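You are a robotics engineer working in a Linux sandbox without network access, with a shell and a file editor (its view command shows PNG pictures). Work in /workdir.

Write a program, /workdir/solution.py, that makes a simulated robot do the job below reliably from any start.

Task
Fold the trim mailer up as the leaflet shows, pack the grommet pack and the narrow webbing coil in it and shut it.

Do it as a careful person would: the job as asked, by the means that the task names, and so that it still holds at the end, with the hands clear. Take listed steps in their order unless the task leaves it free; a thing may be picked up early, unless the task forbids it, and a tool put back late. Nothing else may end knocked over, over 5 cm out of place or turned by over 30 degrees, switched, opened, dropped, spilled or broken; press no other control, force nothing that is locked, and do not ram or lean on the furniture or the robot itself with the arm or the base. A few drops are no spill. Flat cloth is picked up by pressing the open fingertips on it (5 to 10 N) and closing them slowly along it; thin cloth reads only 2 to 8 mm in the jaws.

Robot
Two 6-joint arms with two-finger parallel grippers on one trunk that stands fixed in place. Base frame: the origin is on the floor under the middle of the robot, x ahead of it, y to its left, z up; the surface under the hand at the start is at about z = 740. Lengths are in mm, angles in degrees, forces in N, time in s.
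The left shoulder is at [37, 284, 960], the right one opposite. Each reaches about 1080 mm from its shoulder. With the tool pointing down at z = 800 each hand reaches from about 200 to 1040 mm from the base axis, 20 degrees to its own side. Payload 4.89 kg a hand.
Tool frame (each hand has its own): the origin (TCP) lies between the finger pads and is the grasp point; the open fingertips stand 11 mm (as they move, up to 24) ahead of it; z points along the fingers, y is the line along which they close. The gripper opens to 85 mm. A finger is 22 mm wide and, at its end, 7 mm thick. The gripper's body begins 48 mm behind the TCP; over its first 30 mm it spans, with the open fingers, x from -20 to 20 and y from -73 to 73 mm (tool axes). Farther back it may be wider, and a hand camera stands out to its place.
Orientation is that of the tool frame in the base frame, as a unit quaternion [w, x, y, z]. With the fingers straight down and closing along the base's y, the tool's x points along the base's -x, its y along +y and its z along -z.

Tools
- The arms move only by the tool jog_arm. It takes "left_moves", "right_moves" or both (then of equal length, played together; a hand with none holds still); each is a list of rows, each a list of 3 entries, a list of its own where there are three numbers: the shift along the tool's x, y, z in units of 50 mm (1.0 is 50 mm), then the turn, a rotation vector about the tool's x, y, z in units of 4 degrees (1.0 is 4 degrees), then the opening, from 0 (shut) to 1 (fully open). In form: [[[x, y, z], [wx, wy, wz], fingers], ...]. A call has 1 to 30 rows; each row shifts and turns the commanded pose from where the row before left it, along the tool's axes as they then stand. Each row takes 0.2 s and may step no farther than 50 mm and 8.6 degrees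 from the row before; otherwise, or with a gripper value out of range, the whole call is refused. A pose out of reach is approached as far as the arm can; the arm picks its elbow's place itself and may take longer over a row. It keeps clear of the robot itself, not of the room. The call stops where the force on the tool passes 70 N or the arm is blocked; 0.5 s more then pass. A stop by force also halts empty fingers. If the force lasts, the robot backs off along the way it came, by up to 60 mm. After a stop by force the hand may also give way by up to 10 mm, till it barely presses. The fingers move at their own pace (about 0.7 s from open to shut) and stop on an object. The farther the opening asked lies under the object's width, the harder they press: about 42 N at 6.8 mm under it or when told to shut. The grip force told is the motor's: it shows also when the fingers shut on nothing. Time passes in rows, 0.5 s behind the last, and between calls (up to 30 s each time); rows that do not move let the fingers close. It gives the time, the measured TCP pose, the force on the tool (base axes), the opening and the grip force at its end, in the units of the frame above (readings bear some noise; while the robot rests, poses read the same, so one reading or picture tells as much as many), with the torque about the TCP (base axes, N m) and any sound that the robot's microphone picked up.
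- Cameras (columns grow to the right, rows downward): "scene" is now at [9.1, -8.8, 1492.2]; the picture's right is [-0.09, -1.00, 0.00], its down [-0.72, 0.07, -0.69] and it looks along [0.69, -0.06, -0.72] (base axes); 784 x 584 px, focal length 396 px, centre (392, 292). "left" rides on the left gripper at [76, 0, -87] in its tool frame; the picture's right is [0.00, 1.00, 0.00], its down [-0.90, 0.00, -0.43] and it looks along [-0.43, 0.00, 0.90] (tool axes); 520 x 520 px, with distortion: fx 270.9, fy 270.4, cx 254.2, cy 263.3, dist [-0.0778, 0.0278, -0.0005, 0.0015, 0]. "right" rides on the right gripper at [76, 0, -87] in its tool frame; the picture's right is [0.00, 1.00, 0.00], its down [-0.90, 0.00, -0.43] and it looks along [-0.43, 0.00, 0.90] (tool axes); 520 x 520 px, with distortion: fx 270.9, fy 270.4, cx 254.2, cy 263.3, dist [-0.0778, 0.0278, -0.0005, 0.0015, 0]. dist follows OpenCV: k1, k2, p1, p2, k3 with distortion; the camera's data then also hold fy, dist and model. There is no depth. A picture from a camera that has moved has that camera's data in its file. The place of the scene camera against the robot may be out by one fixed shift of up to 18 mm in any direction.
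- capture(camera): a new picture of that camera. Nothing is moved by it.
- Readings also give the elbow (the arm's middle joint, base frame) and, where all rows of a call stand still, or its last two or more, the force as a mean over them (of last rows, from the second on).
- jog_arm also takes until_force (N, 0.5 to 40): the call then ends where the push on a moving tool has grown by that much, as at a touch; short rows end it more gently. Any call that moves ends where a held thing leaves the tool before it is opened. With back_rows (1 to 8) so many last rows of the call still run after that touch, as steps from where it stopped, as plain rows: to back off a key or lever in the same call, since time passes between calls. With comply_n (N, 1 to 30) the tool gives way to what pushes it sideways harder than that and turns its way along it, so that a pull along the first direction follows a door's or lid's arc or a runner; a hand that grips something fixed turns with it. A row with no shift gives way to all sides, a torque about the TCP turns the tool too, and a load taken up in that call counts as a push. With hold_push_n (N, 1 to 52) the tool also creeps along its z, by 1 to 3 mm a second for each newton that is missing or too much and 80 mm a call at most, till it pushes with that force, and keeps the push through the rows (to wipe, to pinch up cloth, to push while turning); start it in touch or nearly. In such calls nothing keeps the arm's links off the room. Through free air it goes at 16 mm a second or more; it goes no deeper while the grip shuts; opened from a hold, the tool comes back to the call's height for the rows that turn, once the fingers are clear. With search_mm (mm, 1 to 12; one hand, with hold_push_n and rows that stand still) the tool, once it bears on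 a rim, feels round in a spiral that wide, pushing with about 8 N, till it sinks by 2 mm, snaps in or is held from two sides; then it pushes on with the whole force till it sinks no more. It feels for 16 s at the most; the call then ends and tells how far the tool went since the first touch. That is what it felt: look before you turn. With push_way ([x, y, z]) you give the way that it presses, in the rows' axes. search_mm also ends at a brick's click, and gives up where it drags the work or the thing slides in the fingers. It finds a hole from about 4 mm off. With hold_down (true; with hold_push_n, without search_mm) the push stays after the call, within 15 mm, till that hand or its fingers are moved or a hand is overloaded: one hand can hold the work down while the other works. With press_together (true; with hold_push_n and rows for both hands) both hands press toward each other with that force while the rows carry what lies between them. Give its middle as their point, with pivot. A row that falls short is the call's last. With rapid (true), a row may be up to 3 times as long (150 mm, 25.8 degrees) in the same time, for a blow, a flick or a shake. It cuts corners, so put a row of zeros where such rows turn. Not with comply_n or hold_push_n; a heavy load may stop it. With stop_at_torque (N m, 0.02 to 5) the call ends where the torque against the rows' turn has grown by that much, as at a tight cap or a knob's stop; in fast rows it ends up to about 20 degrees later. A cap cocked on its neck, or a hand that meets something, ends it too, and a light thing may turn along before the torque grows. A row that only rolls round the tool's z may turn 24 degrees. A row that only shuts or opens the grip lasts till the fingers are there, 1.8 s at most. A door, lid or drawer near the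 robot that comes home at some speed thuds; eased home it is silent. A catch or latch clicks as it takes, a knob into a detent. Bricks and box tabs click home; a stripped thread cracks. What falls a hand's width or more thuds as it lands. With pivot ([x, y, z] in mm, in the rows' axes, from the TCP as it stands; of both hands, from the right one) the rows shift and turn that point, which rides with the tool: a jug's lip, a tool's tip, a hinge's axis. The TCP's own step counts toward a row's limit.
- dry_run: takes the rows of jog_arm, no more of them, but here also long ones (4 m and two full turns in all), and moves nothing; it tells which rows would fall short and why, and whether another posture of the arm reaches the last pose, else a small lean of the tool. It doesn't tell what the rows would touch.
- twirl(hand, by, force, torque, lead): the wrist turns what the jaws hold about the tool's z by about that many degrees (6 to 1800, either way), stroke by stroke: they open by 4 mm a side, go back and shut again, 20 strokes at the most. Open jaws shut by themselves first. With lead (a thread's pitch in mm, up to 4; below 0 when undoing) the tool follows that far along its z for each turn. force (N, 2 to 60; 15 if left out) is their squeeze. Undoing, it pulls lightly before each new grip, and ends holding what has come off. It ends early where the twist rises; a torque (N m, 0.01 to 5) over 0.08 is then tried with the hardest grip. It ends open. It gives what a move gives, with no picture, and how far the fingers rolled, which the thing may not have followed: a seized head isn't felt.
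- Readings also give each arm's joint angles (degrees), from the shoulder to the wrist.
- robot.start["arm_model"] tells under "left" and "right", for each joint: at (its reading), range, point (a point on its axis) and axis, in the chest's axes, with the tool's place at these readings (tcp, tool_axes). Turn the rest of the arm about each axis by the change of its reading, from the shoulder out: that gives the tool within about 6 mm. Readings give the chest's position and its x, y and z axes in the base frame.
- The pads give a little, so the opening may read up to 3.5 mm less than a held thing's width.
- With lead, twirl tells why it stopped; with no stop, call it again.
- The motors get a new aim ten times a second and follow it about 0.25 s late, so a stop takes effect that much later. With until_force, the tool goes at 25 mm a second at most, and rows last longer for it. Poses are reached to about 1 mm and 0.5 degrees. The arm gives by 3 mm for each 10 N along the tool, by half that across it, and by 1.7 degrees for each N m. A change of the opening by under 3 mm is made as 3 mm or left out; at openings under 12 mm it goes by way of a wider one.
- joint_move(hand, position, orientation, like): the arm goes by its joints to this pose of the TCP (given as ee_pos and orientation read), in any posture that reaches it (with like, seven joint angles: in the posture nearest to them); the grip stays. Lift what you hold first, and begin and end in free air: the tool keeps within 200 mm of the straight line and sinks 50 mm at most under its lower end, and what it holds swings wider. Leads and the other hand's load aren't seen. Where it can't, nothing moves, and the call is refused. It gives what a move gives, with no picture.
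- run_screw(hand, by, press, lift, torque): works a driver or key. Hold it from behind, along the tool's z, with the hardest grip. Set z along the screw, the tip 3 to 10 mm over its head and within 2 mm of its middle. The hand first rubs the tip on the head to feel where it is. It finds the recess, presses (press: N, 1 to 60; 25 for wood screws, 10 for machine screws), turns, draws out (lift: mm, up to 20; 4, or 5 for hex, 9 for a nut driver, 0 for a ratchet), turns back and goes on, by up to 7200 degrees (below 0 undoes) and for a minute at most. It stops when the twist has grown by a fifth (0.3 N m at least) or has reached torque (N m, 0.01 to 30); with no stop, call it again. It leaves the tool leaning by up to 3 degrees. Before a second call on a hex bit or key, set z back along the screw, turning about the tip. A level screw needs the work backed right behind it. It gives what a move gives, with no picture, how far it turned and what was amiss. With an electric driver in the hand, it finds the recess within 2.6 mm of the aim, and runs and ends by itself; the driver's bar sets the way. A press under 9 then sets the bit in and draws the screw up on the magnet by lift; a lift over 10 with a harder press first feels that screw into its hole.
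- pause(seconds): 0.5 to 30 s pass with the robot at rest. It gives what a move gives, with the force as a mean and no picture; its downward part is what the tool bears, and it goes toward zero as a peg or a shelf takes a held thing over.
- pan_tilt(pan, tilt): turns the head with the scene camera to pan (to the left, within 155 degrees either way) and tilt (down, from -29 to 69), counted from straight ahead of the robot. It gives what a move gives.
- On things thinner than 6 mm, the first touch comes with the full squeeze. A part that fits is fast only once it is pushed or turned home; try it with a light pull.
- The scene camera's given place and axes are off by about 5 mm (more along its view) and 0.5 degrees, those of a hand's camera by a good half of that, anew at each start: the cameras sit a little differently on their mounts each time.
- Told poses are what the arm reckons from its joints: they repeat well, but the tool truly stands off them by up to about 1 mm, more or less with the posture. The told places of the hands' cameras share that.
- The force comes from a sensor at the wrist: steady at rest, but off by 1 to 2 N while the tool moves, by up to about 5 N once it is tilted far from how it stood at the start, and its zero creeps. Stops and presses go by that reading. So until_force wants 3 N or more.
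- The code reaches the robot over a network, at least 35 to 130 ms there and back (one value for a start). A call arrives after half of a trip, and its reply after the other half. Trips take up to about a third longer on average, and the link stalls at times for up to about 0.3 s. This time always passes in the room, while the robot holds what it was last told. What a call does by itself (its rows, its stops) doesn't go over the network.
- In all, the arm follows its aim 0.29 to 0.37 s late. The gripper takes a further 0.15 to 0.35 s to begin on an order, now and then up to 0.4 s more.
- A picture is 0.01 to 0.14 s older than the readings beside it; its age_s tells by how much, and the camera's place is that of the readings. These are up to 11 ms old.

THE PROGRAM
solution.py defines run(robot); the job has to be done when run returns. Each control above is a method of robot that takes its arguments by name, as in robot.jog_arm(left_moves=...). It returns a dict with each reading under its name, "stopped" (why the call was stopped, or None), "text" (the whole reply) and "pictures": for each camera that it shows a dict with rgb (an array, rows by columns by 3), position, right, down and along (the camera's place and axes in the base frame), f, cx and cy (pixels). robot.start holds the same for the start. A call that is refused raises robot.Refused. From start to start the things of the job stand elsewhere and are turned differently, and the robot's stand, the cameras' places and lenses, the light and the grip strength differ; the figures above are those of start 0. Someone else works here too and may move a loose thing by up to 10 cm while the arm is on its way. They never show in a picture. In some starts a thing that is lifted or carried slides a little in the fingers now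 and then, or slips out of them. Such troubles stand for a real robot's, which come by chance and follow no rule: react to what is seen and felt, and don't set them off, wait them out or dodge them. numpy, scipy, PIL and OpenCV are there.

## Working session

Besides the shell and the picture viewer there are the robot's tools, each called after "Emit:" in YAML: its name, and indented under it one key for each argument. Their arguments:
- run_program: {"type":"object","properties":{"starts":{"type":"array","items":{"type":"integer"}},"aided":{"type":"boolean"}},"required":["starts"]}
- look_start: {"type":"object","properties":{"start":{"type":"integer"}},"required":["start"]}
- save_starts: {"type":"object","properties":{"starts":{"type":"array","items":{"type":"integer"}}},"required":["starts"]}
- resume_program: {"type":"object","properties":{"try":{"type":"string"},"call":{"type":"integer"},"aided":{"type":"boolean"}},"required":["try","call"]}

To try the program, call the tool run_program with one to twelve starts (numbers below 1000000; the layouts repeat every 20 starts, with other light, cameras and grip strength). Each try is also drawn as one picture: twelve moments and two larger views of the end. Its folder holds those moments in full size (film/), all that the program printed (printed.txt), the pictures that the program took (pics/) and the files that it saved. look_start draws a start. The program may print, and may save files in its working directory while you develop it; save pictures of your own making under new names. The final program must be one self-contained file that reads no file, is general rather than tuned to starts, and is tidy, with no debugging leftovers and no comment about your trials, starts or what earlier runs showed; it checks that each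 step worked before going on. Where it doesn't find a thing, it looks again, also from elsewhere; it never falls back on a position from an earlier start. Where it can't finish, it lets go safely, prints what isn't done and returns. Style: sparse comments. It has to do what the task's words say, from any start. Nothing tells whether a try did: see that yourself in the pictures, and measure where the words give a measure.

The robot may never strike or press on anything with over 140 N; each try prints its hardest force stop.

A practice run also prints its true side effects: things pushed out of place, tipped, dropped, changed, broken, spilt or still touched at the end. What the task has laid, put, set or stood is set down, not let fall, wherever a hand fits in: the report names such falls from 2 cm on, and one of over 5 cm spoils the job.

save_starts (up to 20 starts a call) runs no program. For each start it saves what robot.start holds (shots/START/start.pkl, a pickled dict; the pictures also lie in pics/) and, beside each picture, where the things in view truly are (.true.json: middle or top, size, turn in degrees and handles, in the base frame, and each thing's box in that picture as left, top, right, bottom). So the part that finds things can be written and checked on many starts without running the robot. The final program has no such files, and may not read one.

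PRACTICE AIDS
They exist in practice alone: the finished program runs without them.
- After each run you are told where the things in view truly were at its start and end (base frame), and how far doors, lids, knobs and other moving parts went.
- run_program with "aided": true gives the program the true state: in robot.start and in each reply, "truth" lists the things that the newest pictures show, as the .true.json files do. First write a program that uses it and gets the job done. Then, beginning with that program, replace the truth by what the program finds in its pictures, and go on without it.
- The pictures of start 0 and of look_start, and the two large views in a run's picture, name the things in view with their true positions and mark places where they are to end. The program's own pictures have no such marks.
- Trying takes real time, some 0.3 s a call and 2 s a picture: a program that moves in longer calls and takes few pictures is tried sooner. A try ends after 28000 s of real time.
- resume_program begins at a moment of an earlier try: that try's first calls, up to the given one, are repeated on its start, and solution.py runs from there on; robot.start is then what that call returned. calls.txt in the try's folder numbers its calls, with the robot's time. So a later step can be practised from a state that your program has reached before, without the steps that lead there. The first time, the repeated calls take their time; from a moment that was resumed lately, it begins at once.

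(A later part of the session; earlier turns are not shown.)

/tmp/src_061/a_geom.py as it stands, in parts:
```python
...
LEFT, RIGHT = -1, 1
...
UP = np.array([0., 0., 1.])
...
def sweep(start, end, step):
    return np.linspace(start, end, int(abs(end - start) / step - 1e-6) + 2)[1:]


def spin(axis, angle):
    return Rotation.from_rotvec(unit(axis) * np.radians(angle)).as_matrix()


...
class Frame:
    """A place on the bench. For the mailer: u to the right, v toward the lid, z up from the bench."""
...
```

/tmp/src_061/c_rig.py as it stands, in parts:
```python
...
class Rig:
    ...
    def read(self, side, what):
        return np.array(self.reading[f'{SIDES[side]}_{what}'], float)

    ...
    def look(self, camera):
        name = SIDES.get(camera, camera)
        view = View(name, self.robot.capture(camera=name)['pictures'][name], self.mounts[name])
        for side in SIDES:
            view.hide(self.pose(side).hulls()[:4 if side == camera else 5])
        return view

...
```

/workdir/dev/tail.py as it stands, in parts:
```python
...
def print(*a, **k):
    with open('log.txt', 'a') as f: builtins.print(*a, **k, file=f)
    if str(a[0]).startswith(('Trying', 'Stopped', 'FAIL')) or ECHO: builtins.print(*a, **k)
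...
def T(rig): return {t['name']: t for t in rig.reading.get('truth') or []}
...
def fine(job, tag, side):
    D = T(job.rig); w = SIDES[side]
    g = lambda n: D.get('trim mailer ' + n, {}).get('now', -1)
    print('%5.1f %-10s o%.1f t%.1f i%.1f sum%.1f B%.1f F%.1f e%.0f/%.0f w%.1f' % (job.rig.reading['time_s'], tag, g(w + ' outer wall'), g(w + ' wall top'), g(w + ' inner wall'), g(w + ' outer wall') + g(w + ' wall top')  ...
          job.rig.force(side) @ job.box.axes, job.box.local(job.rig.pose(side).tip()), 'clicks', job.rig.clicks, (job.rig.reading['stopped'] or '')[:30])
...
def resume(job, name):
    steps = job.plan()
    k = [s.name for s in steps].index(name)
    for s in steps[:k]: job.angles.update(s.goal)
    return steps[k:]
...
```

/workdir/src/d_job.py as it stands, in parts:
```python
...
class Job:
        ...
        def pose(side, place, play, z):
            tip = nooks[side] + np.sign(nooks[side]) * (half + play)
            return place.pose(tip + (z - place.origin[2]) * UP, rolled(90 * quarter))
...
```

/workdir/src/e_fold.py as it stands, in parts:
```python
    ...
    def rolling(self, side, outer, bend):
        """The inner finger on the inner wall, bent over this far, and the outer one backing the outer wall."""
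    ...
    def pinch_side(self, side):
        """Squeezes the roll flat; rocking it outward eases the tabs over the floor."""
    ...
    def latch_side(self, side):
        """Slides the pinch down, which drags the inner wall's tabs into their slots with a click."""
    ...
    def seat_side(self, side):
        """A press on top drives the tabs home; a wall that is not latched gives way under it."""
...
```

View /workdir/runs/061_start2006/film.png

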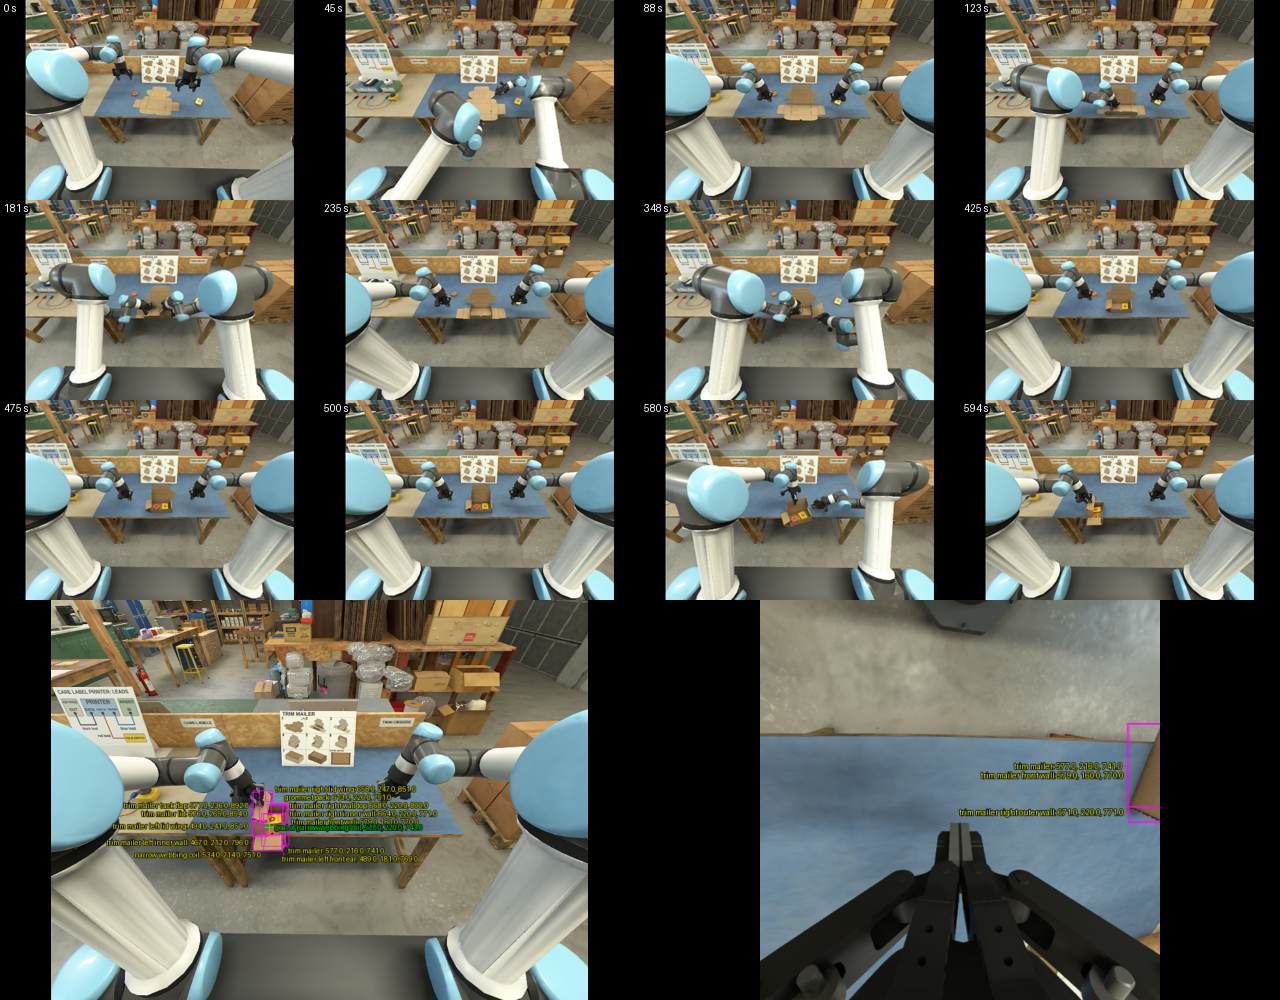

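```bash
cd /workdir; ls runs/061_start2006 runs/061_start2006/pics | head -150; sed -n 150,360p runs/061_start2006/calls.txt | cut -c1-170 | head -100
```

```text
runs/061_start2006:
calls.txt
film
film.png
pics
printed.txt
solution.py

runs/061_start2006/pics:
000_left.json
000_left.png
000_right.json
000_right.png
000_scene.json
000_scene.png
003_scene.json
003_scene.png
005_left.json
005_left.png
006_right.json
006_right.png
009_left.json
009_left.png
010_right.json
010_right.png
012_left.json
012_left.png
013_right.json
013_right.png
021_left.json
021_left.png
022_right.json
022_right.png
025_left.json
025_left.png
026_right.json
026_right.png
028_left.json
028_left.png
029_right.json
029_right.png
030_scene.json
030_scene.png
032_right.json
032_right.png
052_right.json
052_right.png
053_scene.json
053_scene.png
064_left.json
064_left.png
065_right.json
065_right.png
066_scene.json
066_scene.png
068_right.json
068_right.png
085_right.json
085_right.png
086_scene.json
086_scene.png
093_right.json
093_right.png
094_scene.json
094_scene.png
101_right.json
101_right.png
102_scene.json
102_scene.png
110_left.json
110_left.png
111_right.json
111_right.png
112_scene.json
112_scene.png
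114_left.json
114_left.png
127_left.json
127_left.png
128_scene.json
128_scene.png
135_left.json
135_left.png
136_scene.json
136_scene.png
149_left.json
149_left.png
150_scene.json
150_scene.png
157_left.json
157_left.png
158_right.json
158_right.png
159_scene.json
159_scene.png
161_left.json
161_left.png
230_left.json
230_left.png
231_right.json
231_right.png
232_scene.json
232_scene.png
234_right.json
234_right.png
273_left.json
273_left.png
274_right.json
274_right.png
275_scene.json
275_scene.png
282_left.json
282_left.png
283_right.json
283_right.png
284_scene.json
284_scene.png
286_right.json
286_right.png
298_left.json
298_left.png
299_right.json
299_right.png
300_scene.json
300_scene.png
302_left.json
302_left.png
314_left.json
314_left.png
315_right.json
315_right.png
316_scene.json
316_scene.png
328_left.json
328_left.png
329_right.json
329_right.png
330_scene.json
330_scene.png
342_left.json
342_left.png
343_right.json
343_right.png
344_scene.json
344_scene.png
346_left.json
346_left.png
368_left.json
368_left.png
369_right.json
150 269.6 s jog_arm
151 270.5 s jog_arm
152 271.6 s jog_arm
153 272.6 s jog_arm
154 273.7 s jog_arm
155 274.9 s jog_arm
156 276.0 s jog_arm
157 276.9 s jog_arm
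158 278.6 s jog_arm
159 280.1 s jog_arm
160 281.0 s jog_arm
161 282.0 s jog_arm
162 283.1 s jog_arm
163 284.2 s jog_arm
164 285.2 s jog_arm
165 286.3 s jog_arm
166 287.4 s jog_arm
167 288.2 s jog_arm
168 290.8 s jog_arm
169 292.3 s jog_arm
170 293.1 s jog_arm
171 294.2 s jog_arm
172 295.3 s jog_arm
173 296.4 s jog_arm
174 297.4 s jog_arm
175 298.5 s jog_arm
176 299.4 s jog_arm
177 301.3 s jog_arm
178 302.8 s jog_arm
179 303.6 s jog_arm
180 304.7 s jog_arm
181 305.8 s jog_arm
182 306.8 s jog_arm
183 307.9 s jog_arm
184 309.0 s jog_arm
185 309.9 s jog_arm
186 312.0 s jog_arm
187 313.0 s jog_arm
188 314.1 s jog_arm
189 315.9 s jog_arm
190 317.1 s jog_arm
191 318.0 s jog_arm
192 318.9 s jog_arm
193 319.7 s jog_arm
194 321.2 s jog_arm
195 323.1 s jog_arm
196 324.7 s jog_arm
197 328.0 s jog_arm
198 328.1 s capture
199 328.1 s capture
200 328.2 s capture
201 332.4 s jog_arm
202 332.5 s capture
203 333.8 s jog_arm
204 335.5 s jog_arm
205 336.8 s jog_arm
206 337.6 s jog_arm
207 338.9 s jog_arm
208 341.6 s jog_arm
209 345.3 s jog_arm
210 347.5 s jog_arm
211 350.5 s jog_arm
212 352.3 s jog_arm
213 355.6 s jog_arm
214 358.9 s jog_arm
215 360.6 s jog_arm
216 362.3 s jog_arm
217 363.8 s jog_arm
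218 364.7 s jog_arm
219 365.8 s jog_arm
220 366.8 s jog_arm
221 367.9 s jog_arm
222 369.0 s jog_arm
223 370.1 s jog_arm
224 371.1 s jog_arm
225 372.1 s jog_arm
226 374.4 s jog_arm
227 375.5 s jog_arm
228 377.2 s jog_arm
229 378.9 s jog_arm
230 380.1 s jog_arm
231 381.0 s jog_arm
232 381.9 s jog_arm
233 382.8 s jog_arm
234 384.2 s jog_arm
235 386.2 s jog_arm
236 387.5 s jog_arm
237 390.0 s jog_arm
238 390.0 s capture
239 390.1 s capture
240 390.2 s capture
241 393.7 s jog_arm
242 395.1 s jog_arm
243 396.6 s jog_arm
244 398.1 s jog_arm
245 400.2 s jog_arm
246 402.1 s jog_arm
247 402.2 s capture
248 402.3 s capture
249 402.3 s capture
```

```bash
cd /workdir && python3 - <<'P'
from PIL import Image
d='runs/061_start2006/pics/'
names=['230_left','231_right','273_left','274_right','282_left','283_right']
W=Image.new('RGB',(1560,1040))
for i,n in enumerate(names):
    W.paste(Image.open(d+n+'.png').resize((520,520)),((i//2)*520,(i%2)*520))
W.save('z.png')
P
cat dev/full.py; cat dev/build.sh; cat dev/tail.py 2>/dev/null | head -120; ls dev
```

```text
_run = run
def run(robot):
    _run(robot)
#!/bin/bash
# usage: build.sh [dev tail]
cd /workdir
cat src/[a-z]_*.py > solution.py
[ -n "$1" ] && cat dev/tail.py "$1" >> solution.py
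python3 -m py_compile solution.py


import time, builtins
def print(*a, **k):
    with open('log.txt', 'a') as f: builtins.print(*a, **k, file=f)
    if str(a[0]).startswith(('Trying', 'Stopped', 'FAIL')) or ECHO: builtins.print(*a, **k)
ECHO = False
np.set_printoptions(suppress=True, precision=1, linewidth=170)
SHORT = {'left': 'L', 'right': 'R', 'front': 'F', 'back': 'B', 'outer': 'o', 'inner': 'i', 'wall': '', 'top': 't', 'ear': 'e', 'lid': 'lid', 'wing': 'wg', 'flap': ''}
def T(rig): return {t['name']: t for t in rig.reading.get('truth') or []}
def tr(rig, tag='', side=None, F=None):
    D = T(rig)
    s = ' '.join(''.join(SHORT.get(w, w) for w in n.split()[2:]) + '=%d' % round(t['now']) for n, t in sorted(D.items()) if 'now' in t and abs(t['now']) > 1.4)
    m = D.get('trim mailer')
    m = '%s y%d%s' % (','.join('%d' % a for a in m['centre'][:2]), m['yaw'], ' t%d' % m['tilt'] if m['tilt'] else '') if m else ''
    s += ''.join(' %s%d,%d,%d' % (n[0], *D[n]['centre']) for n in ('grommet pack', 'narrow webbing coil') if n in D and tag.startswith(('surv', 'over', 'DONE', 'carr', 'set', 'down')))
    ax = F.axes if F else np.eye(3)
    f = ' '.join('%s(%s)' % ('LR'[k > 0], ','.join('%.0f' % a for a in rig.force(k) @ ax)) for k in SIDES)
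    snd = [l for l in rig.reading['text'].split('\n') if 'sound' in l.lower() or 'click' in l.lower()]
    print('%5.1f %s | %s | %s | %s' % (rig.reading['time_s'], tag, s, m, f), (F.local(rig.pose(side).tip()) if F else rig.pose(side).tcp) if side else '', snd or '', rig.reading['stopped'] and rig.reading['stopped'][:50] or '')
def true_frame(rig, z=740.):
    m = T(rig)['trim mailer']
    return Frame([*m['centre'][:2], z], m['yaw'])
Job.note = lambda self, tag='', side=None, *more: tr(self.rig, tag + ''.join(' %s' % (m,) for m in more), side, self.box)
def state(job):
    print('STATE job.box = Frame(%s, %.2f); job.bench = Frame(%s, %.2f); job.level = %s' % (np.round(job.box.origin, 1).tolist(), job.box.yaw, np.round(job.bench.origin, 1).tolist(), job.bench.yaw, {k: round(float(v), 1) for k, v in job.level.items()}), '; job.rig.mounts.update({%s})' % ', '.join('%r: vec(*%s)' % (k, np.round(v, 2).tolist()) for k, v in job.rig.mounts.items() if v.any()))
def guarded(f):
    def run(robot):
        global ECHO; ECHO = True
        job = Job(robot)
        try: f(job, job.rig)
        except Failure as e: print('FAILURE', e); job.note('fail')
    return run
def s10(job):
    job.box = Frame([638.9, 0.4, 739.9], -90.30); job.bench = Frame([555.1, 0.0, 739.9], -89.52); job.level = {-1: 740.1, 1: 739.9} ; job.rig.mounts.update({'left': vec(*[0.49, 0.46, 4.65, -0.14, 0.16, 0.29]), 'right': vec(*[1.42, -1.44, 2.16, -0.2, -0.14, -0.12])})
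def need(rig, name, lo):
    t = T(rig).get('trim mailer ' + name)
    if t and t['now'] < lo: raise Failure('%s only %.0f' % (name, t['now']))
BOXED = {'back':89,'front':89,**{(w+' ear',s):90 for w in('front','back') for s in SIDES},**{(n,s):90 for n in('outer','top','inner') for s in SIDES}}
import pickle
COUNT = [0]
def dump(self, views, frame, angles):
    COUNT[0] += 1
    D = T(self.rig)
    pickle.dump(dict(t=self.rig.reading['time_s'], views=[(v.name, v.mount.copy(), v.rgb.astype(np.uint8), v.place, v.axes, v.focal, v.centre, v.dist) for v in views], frame=(frame.origin, frame.yaw), prior=(self.box.origin, self.box.yaw), angles=dict(angles), expect=dict(self.angles), truth=D), open('loc%03d.pkl' % self.rig.reading['time_s'], 'wb'))
Job.dump = dump
def items(rig):
    D = T(rig)
    return ' '.join('%s%s y%d t%d' % (n[:4], [int(a) for a in D[n]['centre']], D[n]['yaw'], D[n]['tilt']) for n in ('grommet pack', 'narrow webbing coil') if n in D)
def s29(job):
    job.box = Frame([592.8, 2.5, 739.4], -88.7); job.bench = Frame([554.3, 0.0, 739.4], -89.59); job.level = {-1: 739.7, 1: 739.4}
    job.rig.mounts.update({'scene': vec(*[2.06, -8.19, 7.93, 0.0, 0.0, 0.0]), 'left': vec(*[-1.29, -0.52, 7.6, -0.0, 0.41, -0.34]), 'right': vec(*[0.68, -1.57, 1.97, -0.23, 0.13, -0.37])})
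def fine(job, tag, side):
    D = T(job.rig); w = SIDES[side]
    g = lambda n: D.get('trim mailer ' + n, {}).get('now', -1)
    print('%5.1f %-10s o%.1f t%.1f i%.1f sum%.1f B%.1f F%.1f e%.0f/%.0f w%.1f' % (job.rig.reading['time_s'], tag, g(w + ' outer wall'), g(w + ' wall top'), g(w + ' inner wall'), g(w + ' outer wall') + g(w + ' wall top') + g(w + ' inner wall'), g('back wall'), g('front wall'), g(w + ' back ear'), g(w + ' front ear'), job.rig.width(side)),
          job.rig.force(side) @ job.box.axes, job.box.local(job.rig.pose(side).tip()), 'clicks', job.rig.clicks, (job.rig.reading['stopped'] or '')[:30])
Job.state = state
def resume(job, name):
    steps = job.plan()
    k = [s.name for s in steps].index(name)
    for s in steps[:k]: job.angles.update(s.goal)
    return steps[k:]
def go(job, steps):
    for s in steps:
        job.perform(s); job.note('DONE ' + s.name)
def sroll(job):
    t = round(job.rig.reading['time_s'])
    o, y, f = {261: ([583., 2., 738.7], -90.8, (-1, 0, 2)), 269: ([589.3, 2.4, 739.7], -89.6, (1, 0, 2)), 351: ([590.3, 1.8, 739.3], -88.8, (0, 0, 2))}[t]
    job.box = Frame(o, y); job.bench = Frame([553, 0, o[2]], -90)
    resume(job, 'roll the left wall'); job.holder = RIGHT
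    job.rig.aim[LEFT] = job.rolling(LEFT, 90, 150); job.rig.zero[LEFT] = job.rig.read(LEFT, 'wrist_force') - job.box.axes @ vec(*f)
def margin(side, pose):
    S = vec(60, -side * 420, 960); z = pose.rot[:, 2]; W = pose.tcp - 242 * z - S
    r = np.hypot(*W[:2]); phi = np.arctan2(W[1], W[0]) - OFFSIGN[side] * np.arcsin(min(134 / r, 1))
    e, a2 = vec(np.cos(phi), np.sin(phi), 0), vec(-np.sin(phi), np.cos(phi), 0)
    a5 = unit(np.cross(z, a2)); p = W - 99.3 * a5
    return 817 - np.hypot(p @ e, p[2])
OFFSIGN = {1: 1, -1: 1}
_play = Rig.play
def play(self, paths, **o):
    for side, path in paths.items():
        m = min(margin(side, p) for p in path)
        if m < 35: print('margin', side, round(m))
    r = _play(self, paths, **o)
    if 'out of reach' in self.reading['text']: print('FAIL reach', [l for l in self.reading['text'].split('\n') if 'out of reach' in l][0][-110:])
    return r
Rig.play = play
build.sh
cand_061.py
col.pkl
e1.py
final.sh
full.py
good_059.py
inside.py
lib0.py
model.py
p1.py
p2.py
plot.py
pr.sh
sh.py
sum.sh
t1.py
t10.py
t11.py
t12.py
t13.py
t14.py
t15.py
t16.py
t17.py
t18.py
t19.py
t2.py
t20.py
t21.py
t22.py
t3.py
t4.py
t5.py
t6.py
t7.py
t8.py
t9.py
tail.py
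v.py
vis0.py
```

View /workdir/z.png

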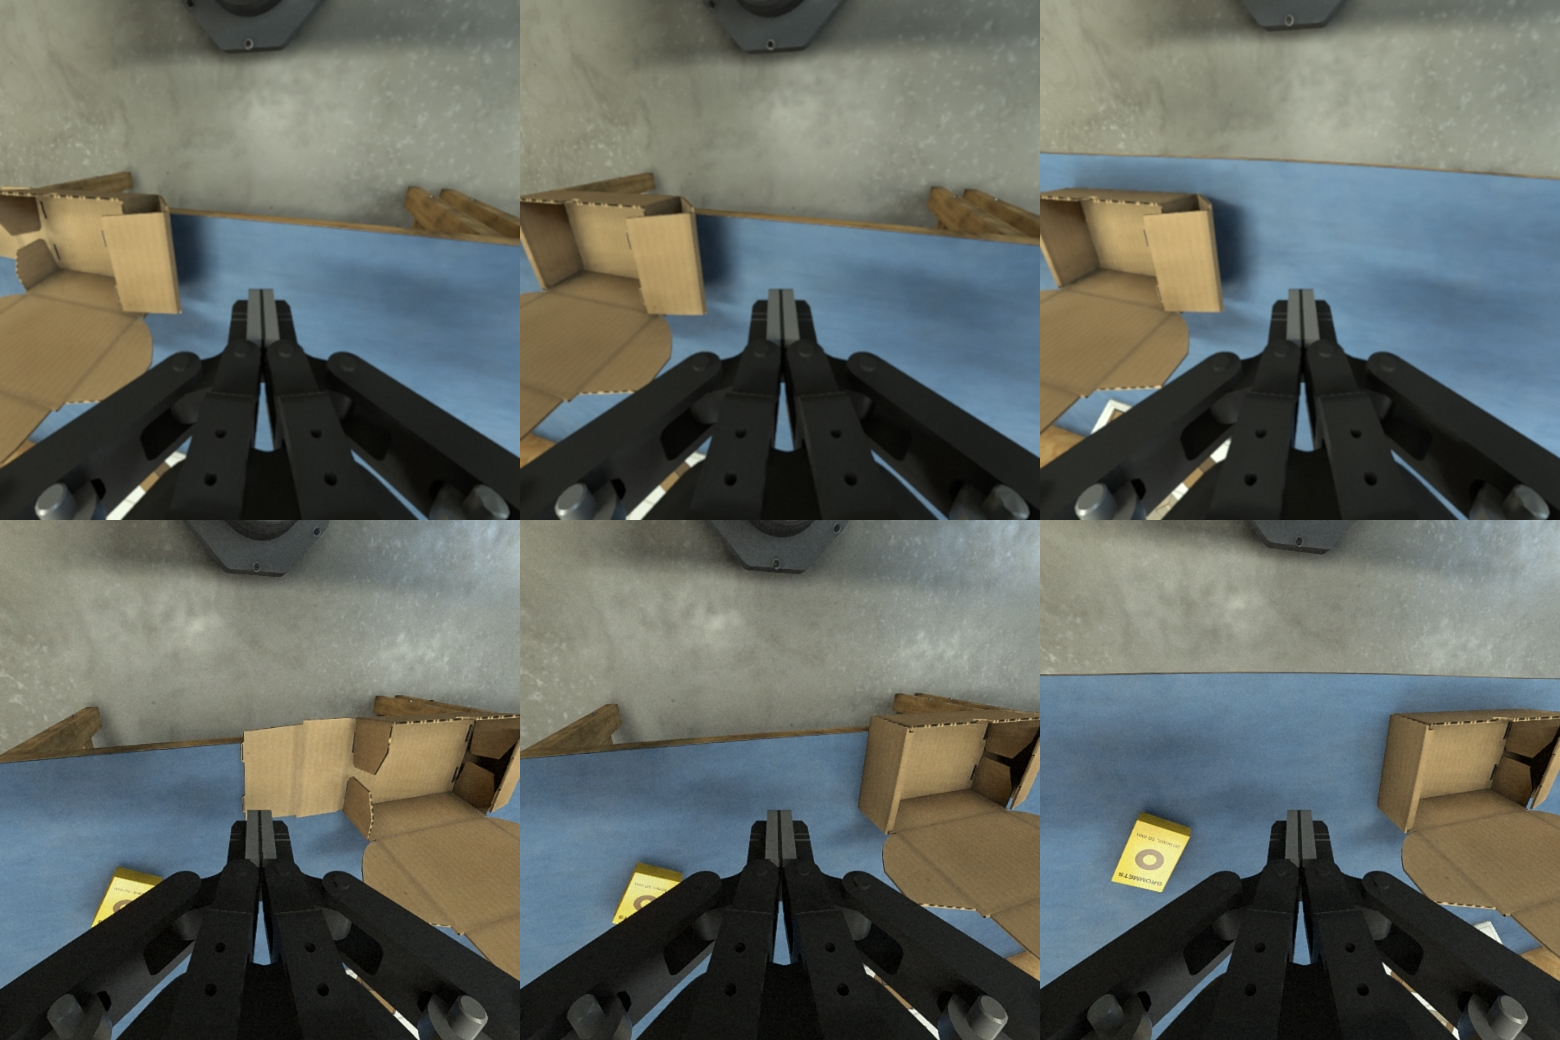

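```bash
cd /workdir && sed -n 118,152p runs/061_start2006/calls.txt | tr '\n' ';'; echo; cat dev/pr.sh dev/sum.sh; cat dev/v.py | head -60; dev/pr.sh 060_start326 | sed -n '/square/,/set the box/p' | cut -c1-200
```

```text
118 210.8 s jog_arm;119 214.4 s jog_arm;120 215.9 s jog_arm;121 218.4 s pause;122 219.5 s jog_arm;123 222.4 s jog_arm;124 222.4 s capture;125 222.5 s capture;126 224.7 s jog_arm;127 227.3 s jog_arm;128 230.6 s jog_arm;129 231.7 s jog_arm;130 234.5 s jog_arm;131 234.6 s capture;132 234.6 s capture;133 234.7 s capture;134 238.8 s jog_arm;135 238.9 s capture;136 240.2 s jog_arm;137 242.0 s jog_arm;138 243.3 s jog_arm;139 244.1 s jog_arm;140 245.4 s jog_arm;141 248.1 s jog_arm;142 251.4 s jog_arm;143 253.6 s jog_arm;144 256.5 s jog_arm;145 258.4 s jog_arm;146 261.7 s jog_arm;147 265.0 s jog_arm;148 267.1 s jog_arm;149 267.9 s jog_arm;150 269.6 s jog_arm;151 270.5 s jog_arm;152 271.6 s jog_arm;
#!/bin/bash
# pr.sh RUN [grep pattern]
sed -E 's/ ?[LR][BF]e=(88|89|90|91|92)//g; s/ ?[LR][iot]=(8[6-9]|9[0-4])//g; s/\| ([0-9]+),(-?[0-9]+) y/| \1,\2 y/; s/stopped in row [0-9]+ \(.*/STOP/; s/ [LR]\(-?[01],-?[01],-?[01]\)//g' /workdir/runs/$1*/log.txt | grep -E "${2:-.}" | cut -c1-190
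#!/bin/bash
for d in /workdir/runs/$1_*; do echo "== ${d##*start} $(tail -1 $d/calls.txt | cut -d' ' -f2)s lid=$(grep 'DONE shut' $d/log.txt | grep -oE ' lid=[0-9]+' ) $(grep -E '^[0-9. ]+DONE pack the webb' $d/log.txt | grep -oE '[gn][0-9]+,-?[0-9]+,[0-9]+' | tr '\n' ' ')"
grep -B1 -E 'slipped' $d/log.txt | grep carried | sed -E 's/\|.* (g[0-9]+,-?[0-9]+,[0-9]+)/ \1/; s/\| [0-9]+,-?[0-9]+ y-?[0-9]+ \|//; s/stopped.*//; s/ +/ /g; s/^/  SLIP/'
grep -E 'Trying|Stopped|FAIL|from where' $d/log.txt | cut -c1-150 | sed 's/^/  /'; done
import json,pickle,time,sys,glob
from PIL import Image
for f in ('a_geom','b_sight'): exec(open('/workdir/src/%s.py'%f).read())
np.set_printoptions(suppress=True,linewidth=170,precision=2)
def load(p,mount=None):
    d=json.load(open(p+'.json')); d['rgb']=np.array(Image.open(p+'.png').convert('RGB'))
    return View(p.split('_')[-1],d,np.zeros(6) if mount is None else mount)
def truth(i):
    return {t['name']:t for t in json.load(open('/workdir/shots/%d/pics/000_scene.true.json'%i))['things']}
def overlay(v,frame,angles,S=2,reach=3):
    im=cv2.resize(v.rgb.astype(np.uint8),None,fx=S,fy=S,interpolation=cv2.INTER_CUBIC)
    for o in outlines(angles).values():
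        P=densify(o[:,:2],3)[0] if 0 else np.vstack([np.linspace(a,b,8) for a,b in zip(o,np.roll(o,-1,0))])
        cv2.polylines(im,[np.round(((v.project(frame.point(P))+.5)*S-.5)*8).astype(np.int32)],True,(255,255,255),1,cv2.LINE_AA,3)
    for p in match_outline(v,frame,angles,reach)[3]: cv2.circle(im,tuple(np.round((p+.5)*S-.5).astype(int).tolist()),1,(255,0,0),-1)
    return im
def sheet(ims,n=3,path='/workdir/z.png'):
    ims=list(ims); h=max(i.shape[0] for i in ims); w=max(i.shape[1] for i in ims)
    ims=[np.pad(i,((0,h-i.shape[0]),(0,w-i.shape[1]),(0,0))) for i in ims]
    while len(ims)%n: ims.append(np.zeros_like(ims[0]))
    Image.fromarray(np.vstack([np.hstack(ims[i:i+n]) for i in range(0,len(ims),n)])).save(path)
def loc(f):
    d=pickle.load(open(glob.glob('/workdir/runs/'+f.replace('/','*/loc')+'.pkl')[0] if not f.startswith('/') else f,'rb'))
    d['vs']=[View(n,dict(rgb=rgb,position=place,right=axes[:,0],down=axes[:,1],along=axes[:,2],f=focal[0],fy=focal[1],cx=centre[0],cy=centre[1],dist=dist),mount) for n,mount,rgb,place,axes,focal,centre,dist in d['views']]
    d['F']=Frame(*d['frame'])
    return d
217.3 DONE square the walls | B=83 F=83 Rlidwg=5 g725,-352,748 n827,286,748 | 588,3 y-89 | R(2,-2,31)   
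224.1 side 92 | B=83 F=83 Rlidwg=5 | 589,3 y-89 | L(-2,-0,-0) R(2,-3,32) [-104.4  -45.6   41.1]  
234.5 roll 100 | B=83 F=83 Li=17 Lt=81 | 589,4 y-89 | L(-0,1,3) R(2,-3,32) [-72.9  -5.7  41. ]  
237.8 roll 150 | B=84 F=84 Li=60 | 589,4 y-89 | L(2,-1,3) R(1,-2,32) [-81.3  -5.4  27.9]  
241.3 flat 9.1 13.9 | B=84 F=84 Li=111 Lt=69 | 589,4 y-89 | L(6,1,2) R(2,-2,32) [-88.6  -5.3  25.2]  
242.4 slide 9.1 0 | B=84 F=84 Li=111 Lt=70 | 589,4 y-89 | L(3,-1,10) R(1,-2,32) [-88.7  -5.3  25.1]  
243.4 slide 9.5 0 | B=84 F=84 Li=105 Lt=76 | 589,4 y-89 | L(2,-3,15) R(2,-2,31) [-89.   -5.4  24.4]  
244.5 slide 9.5 2 | B=86 F=85 Li=100 Lt=80 | 589,4 y-89 | L(3,-3,17) R(2,-2,32) [-88.9  -5.   22.3] ['heard: click, click'] 
245.6 slide 9.5 2 | B=87 F=87 Li=100 Lt=80 | 589,4 y-89 | L(2,-3,17) R(1,-1,31) [-88.8  -4.5  19.1]  
246.5 eased | B=87 F=87 Li=100 Lt=80 | 589,4 y-89 | L(3,-1,7) R(1,-2,31) [-88.9  -4.5  18.8]  
248.2 opened | B=87 F=88 Li=99 Lt=80 | 589,4 y-89 | R(2,-2,32) [-88.9  -4.3  18.9]  
252.3 top | B=88 F=88 Li=99 Lt=80 | 589,4 y-89 | R(1,-2,32) [-88.2  -4.   61.9]  STOP
256.2 seated 2 | B=88 F=88 | 589,4 y-89 | L(-1,-1,29) R(1,-1,31) [-86.8  -3.9  59.9]  
263.5 fit [587.9   4.2] -89.2 {'lid': 1} 145 [0.0, 1.5] | Rlidwg=5 | 589,4 y-89 |   
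263.5 DONE roll the left wall | Rlidwg=5 g725,-352,748 n827,286,748 | 589,4 y-89 |   
267.3 hover 0.9 | B=88 F=88 Rlidwg=5 | 589,4 y-89 |   
274.0 held [ 0.6  0.2 -0.5] | B=88 F=88 | 589,3 y-89 | L(-5,-7,32) [-3.9 10.7  7. ]  
280.0 side 92 | B=88 F=88 | 590,3 y-89 | L(-1,-3,32) R(6,-0,-1) [104.4 -46.3  41.2]  
291.2 roll 100 | B=88 F=88 Ri=11 | 590,3 y-89 | L(-1,-2,32) R(0,0,2) [73.  -5.  40.2]  
294.5 roll 150 | B=88 F=88 Ri=49 Rt=99 | 590,3 y-89 | L(-1,-2,32) R(2,2,0) [81.7 -4.8 27.5]  
resumed after STOP
301.3 rock 1 14.4 | B=88 F=88 Ri=101 Rt=71 | 590,3 y-89 | L(-2,-2,32) R(8,2,2) [88.6 -4.9 24.9]  
302.8 rock 4 10.3 | B=88 F=88 Ri=110 Rt=68 | 590,3 y-89 | L(-2,-2,32) R(2,3,1) [90.2 -4.8 25.1]  
303.7 flat 9.1 12.1 | B=88 F=88 Ri=108 Rt=72 | 590,3 y-89 | L(-3,-2,31) R(4,2,3) [90.8 -5.  25. ]  
304.8 slide 9.1 2 | B=88 F=88 Ri=108 Rt=72 | 590,3 y-89 | L(-3,-2,32) R(4,1,8) [90.8 -5.  25. ]  
305.9 slide 9.5 4 | B=89 F=89 Ri=100 Rt=80 | 590,3 y-89 | L(-3,-2,32) R(4,-1,12) [90.8 -5.1 23.7] ['heard: click, click'] 
306.9 slide 9.5 4 | B=89 F=89 Ri=100 Rt=80 | 590,3 y-89 | L(-2,-2,32) R(4,-0,14) [90.7 -4.6 20.9]  
307.8 eased | B=89 F=89 Ri=100 Rt=80 | 590,3 y-89 | L(-3,-2,32) R(2,1,6) [90.9 -4.7 20.7]  
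309.5 opened | B=89 F=89 Ri=99 Rt=80 | 590,3 y-89 | L(-2,-2,32) [90.8 -4.7 20.7]  
315.0 top | B=89 F=89 Ri=99 Rlidwg=5 Rt=80 | 590,3 y-89 | L(-2,-2,32) [87.1 -4.5 62.5]  STOP
319.1 seated 4 | B=89 F=89 Rlidwg=5 | 590,3 y-89 | L(-2,-1,31) R(1,-1,29) [85.8 -4.4 60.3]  
326.2 fit [590.1   3.6] -89.1 {'lid': 3} 146 [0.0, 1.6] | Rlidwg=5 | 590,3 y-89 |   
326.2 DONE roll the right wall | Rlidwg=5 g725,-352,748 n827,286,748 | 590,3 y-89 |   
337.3 fit [646.5   4.3] -88.8 {'lid': 3} 348 [0.1, 1.5] | Rlidwg=5 | 646,3 y-89 |   
337.3 DONE set the box back | Rlidwg=5 g725,-352,748 n827,286,748 | 646,3 y-89 |   
```

```bash
cd /workdir && cat > dev/e1.py <<'P'
@guarded
def run(job, rig):
    resume(job, 'roll the left wall'); job.holder = RIGHT
    job.box = Frame([0, 0, 0], 0)
    want, have = job.rolling(LEFT, 90, 100), rig.pose(LEFT)
    R = have.rot @ want.rot.T
    yaw = np.degrees(np.arctan2(R[1, 0], R[0, 0]))
    job.box = Frame(have.tcp - spin(UP, yaw) @ want.tcp, yaw); job.bench = Frame([552, 0, job.box.origin[2]], -90)
    print('box', job.box.origin, yaw, 'true', T(rig).get('trim mailer'), 'force', rig.read(LEFT, 'wrist_force'), rig.read(RIGHT, 'wrist_force'))
    rig.aim[LEFT] = job.rolling(LEFT, 90, 100)
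    _note = job.note
    job.note = lambda tag='', side=None, *m: fine(job, tag, LEFT)
    fine(job, 'start', LEFT)
    rig.push(LEFT, *[job.rolling(LEFT, 90, a) for a in sweep(100, 150, 4)], step=20.)
    fine(job, '150', LEFT)
    rig.look(LEFT)
    _push = rig.push
    def push(*a, **k):
        _push(*a, **k); fine(job, ' push', LEFT)
    rig.push = push
    job.pinch_side(LEFT)
    rig.look(LEFT); rig.look(RIGHT)
P
dev/build.sh dev/e1.py
```

```text
(no output)
```

Emit:
resume_program:
  try: "061_start2006"
  call: 146
  aided: true

```text
start 2006: the program ran to its end; ended at 271 s after 9 calls; force stops 0; side effects: to box is still touched; to box left side is still touched; to box left inner is still touched; picture: runs/062_start2006/film.png
truly, at the start (base frame, mm): trim mailer middle [683.0, 57.0, 741.0], turned -96.0 degrees; grommet pack middle [725.0, -352.0, 748.0], turned -121.0 degrees; trim mailer inside top [687.0, 57.0, 743.0], turned -96.0 degrees; narrow webbing coil middle [827.0, 286.0, 748.0], turned 138.0 degrees; trim mailer left inner wall middle [702.0, 243.0, 741.0], turned to 0.0 degrees (shut 90.0, open 0.0); trim mailer left wall top middle [699.0, 211.0, 741.0], turned to 0.0 degrees (shut 90.0, open 0.0); trim mailer left outer wall middle [695.0, 179.0, 741.0], turned to -0.0 degrees (shut 90.0, open 0.0); trim mailer left back ear middle [778.0, 163.0, 741.0], turned to 0.0 degrees (shut 90.0, open 0.0); trim mailer left front ear middle [611.0, 180.0, 741.0], turned to -0.0 degrees (shut 90.0, open 0.0); trim mailer right front ear middle [588.0, -49.0, 741.0], turned to -0.0 degrees (shut 90.0, open 0.0); trim mailer right inner wall middle [665.0, -129.0, 741.0], turned to 0.0 degrees (shut 90.0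, open 0.0); trim mailer right wall top middle [668.0, -97.0, 741.0], turned to 0.0 degrees (shut 90.0, open 0.0); trim mailer left lid wing middle [863.0, 143.0, 741.0], turned to 0.0 degrees (shut 90.0, open 0.0); trim mailer right outer wall middle [671.0, -65.0, 741.0], turned to -0.0 degrees (shut 90.0, open 0.0); trim mailer back wall middle [768.0, 48.0, 741.0], turned to -0.0 degrees (shut 90.0, open 0.0); trim mailer front wall middle [598.0, 65.0, 741.0], turned to 0.0 degrees (shut 90.0, open 0.0)
truly, at the end (base frame, mm): trim mailer middle [587.0, 5.0, 741.0], turned -90.0 degrees; grommet pack middle [725.0, -352.0, 748.0], turned -121.0 degrees; trim mailer inside top [591.0, 5.0, 743.0], turned -90.0 degrees; narrow webbing coil middle [827.0, 286.0, 748.0], turned 138.0 degrees; trim mailer left wall top middle [586.0, 95.0, 801.0], turned to 69.7 degrees (shut 90.0, open 0.0); trim mailer left inner wall middle [586.0, 92.0, 773.0], turned to 110.3 degrees (shut 90.0, open 0.0); trim mailer left outer wall middle [586.0, 98.0, 771.0], turned to 90.1 degrees (shut 90.0, open 0.0); trim mailer left front ear middle [551.0, 95.0, 772.0], turned to 89.6 degrees (shut 90.0, open 0.0); trim mailer back wall middle [647.0, 5.0, 770.0], turned to 82.8 degrees (shut 90.0, open 0.0); trim mailer front wall middle [527.0, 4.0, 770.0], turned to 82.7 degrees (shut 90.0, open 0.0); trim mailer right back ear middle [623.0, -86.0, 772.0], turned to 87.5 degrees (shut 90.0, open 0.0); trim mailer right front ear middle [552.0, -85.0, 772.0], turned to 89.9 degrees (shut 90.0, open 0.0); trim mailer lid middle [657.0, 5.0, 854.0], turned to 0.3 degrees (shut 90.0, open 0.0); trim mailer right outer wall middle [588.0, -118.0, 742.0], turned to 0.0 degrees (shut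 90.0, open 0.0); trim mailer right lid wing middle [656.0, -98.0, 855.0], turned to 4.3 degrees (shut 90.0, open 0.0); trim mailer tuck flap middle [667.0, 5.0, 933.0], turned to -0.0 degrees (shut 90.0, open 0.0)
truly, parts that move: trim mailer left inner wall turns from 90 (shut) to 0 (open) degrees: 0 at the start, 0 to 110.6 on the way, 110.3 at the end; trim mailer left wall top turns from 90 (shut) to 0 (open) degrees: 0 at the start, 0 to 79.4 on the way, 69.7 at the end; trim mailer left outer wall turns from 90 (shut) to 0 (open) degrees: -0 at the start, -0 to 90.7 on the way, 90.1 at the end; trim mailer left back ear turns from 90 (shut) to 0 (open) degrees: 0 at the start, -0.9 to 157.8 on the way, 89.6 at the end; trim mailer left front ear turns from 90 (shut) to 0 (open) degrees: -0 at the start, -10 to 157.6 on the way, 89.6 at the end; trim mailer right front ear turns from 90 (shut) to 0 (open) degrees: -0 at the start, -10 to 157.8 on the way, 89.9 at the end; trim mailer right inner wall turns from 90 (shut) to 0 (open) degrees: 0 at the start, 0 to 0 on the way, -0 at the end; trim mailer right wall top turns from 90 (shut) to 0 (open) degrees: 0 at the start, 0 to 0.1 on the way, 0 at the end
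box [588.5   4.3 741.3] -89.4599357117408 true {'name': 'trim mailer', 'centre': [587.0, 5.0, 741.0], 'size': [186.0, 113.0, 3.0], 'yaw': -90.0, 'tilt': 0, 'foot_top_z': [740.0, 743.0]} force [ 0.9 -0.2  3.5] [-3.  -1.5 32.2]
261.7 start      o90.6 t73.3 i24.5 sum188.4 B81.9 F81.5 e93/94 w53.6 [0.2 0.9 3.5] [-72.3  -4.9  39.7] clicks 0 
resumed after stopped in row 13 (left hand): the held 
265.7 150        o90.2 t79.3 i69.7 sum239.2 B82.7 F82.6 e93/93 w28.1 [-1.4  2.1 -0.6] [-80.7  -4.9  26.7] clicks 0 
267.5  push      o90.7 t77.1 i85.9 sum253.7 B82.8 F82.8 e93/93 w20.9 [-2.8  0.9  1.7] [-85.1  -4.5  24.4] clicks 0 
268.4  push      o90.7 t70.4 i101.7 sum262.8 B82.8 F82.8 e92/92 w14.4 [-11.    2.    1.8] [-87.8  -4.6  24.9] clicks 0 
269.9  push      o90.1 t69.4 i110.6 sum270.1 B82.8 F82.7 e90/90 w9.2 [-5.7  1.7  3.4] [-90.2  -4.6  24.8] clicks 0 
269.9 rock       o90.1 t69.4 i110.6 sum270.1 B82.8 F82.7 e90/90 w9.2 [-5.7  1.7  3.4] [-90.2  -4.6  24.8] clicks 0 
270.7  push      o90.1 t69.7 i110.3 sum270.1 B82.8 F82.7 e90/90 w9.2 [-0.5  2.1  2.1] [-90.2  -4.6  24.8] clicks 0 
270.7 flat       o90.1 t69.7 i110.3 sum270.1 B82.8 F82.7 e90/90 w9.2 [-0.5  2.1  2.1] [-90.2  -4.6  24.8] clicks 0
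```

```bash
cd /workdir && cat > dev/e1.py <<'P'
@guarded
def run(job, rig):
    resume(job, 'roll the left wall'); job.holder = RIGHT
    job.box = Frame([588.3, 4.5, 740.1], -89.46); job.bench = Frame([552, 0, job.box.origin[2]], -90)
    rig.aim[LEFT] = job.rolling(LEFT, 90, 100)
    job.note = lambda tag='', side=None, *m: fine(job, tag, LEFT)
    rig.push(LEFT, *[job.rolling(LEFT, 90, a) for a in sweep(100, 150, 4)], step=20.)
    fine(job, '150', LEFT)
    job.latch_side(LEFT)
    job.seat_side(LEFT)
    fine(job, 'end', LEFT)
P
dev/build.sh dev/e1.py
```

```text
(no output)
```

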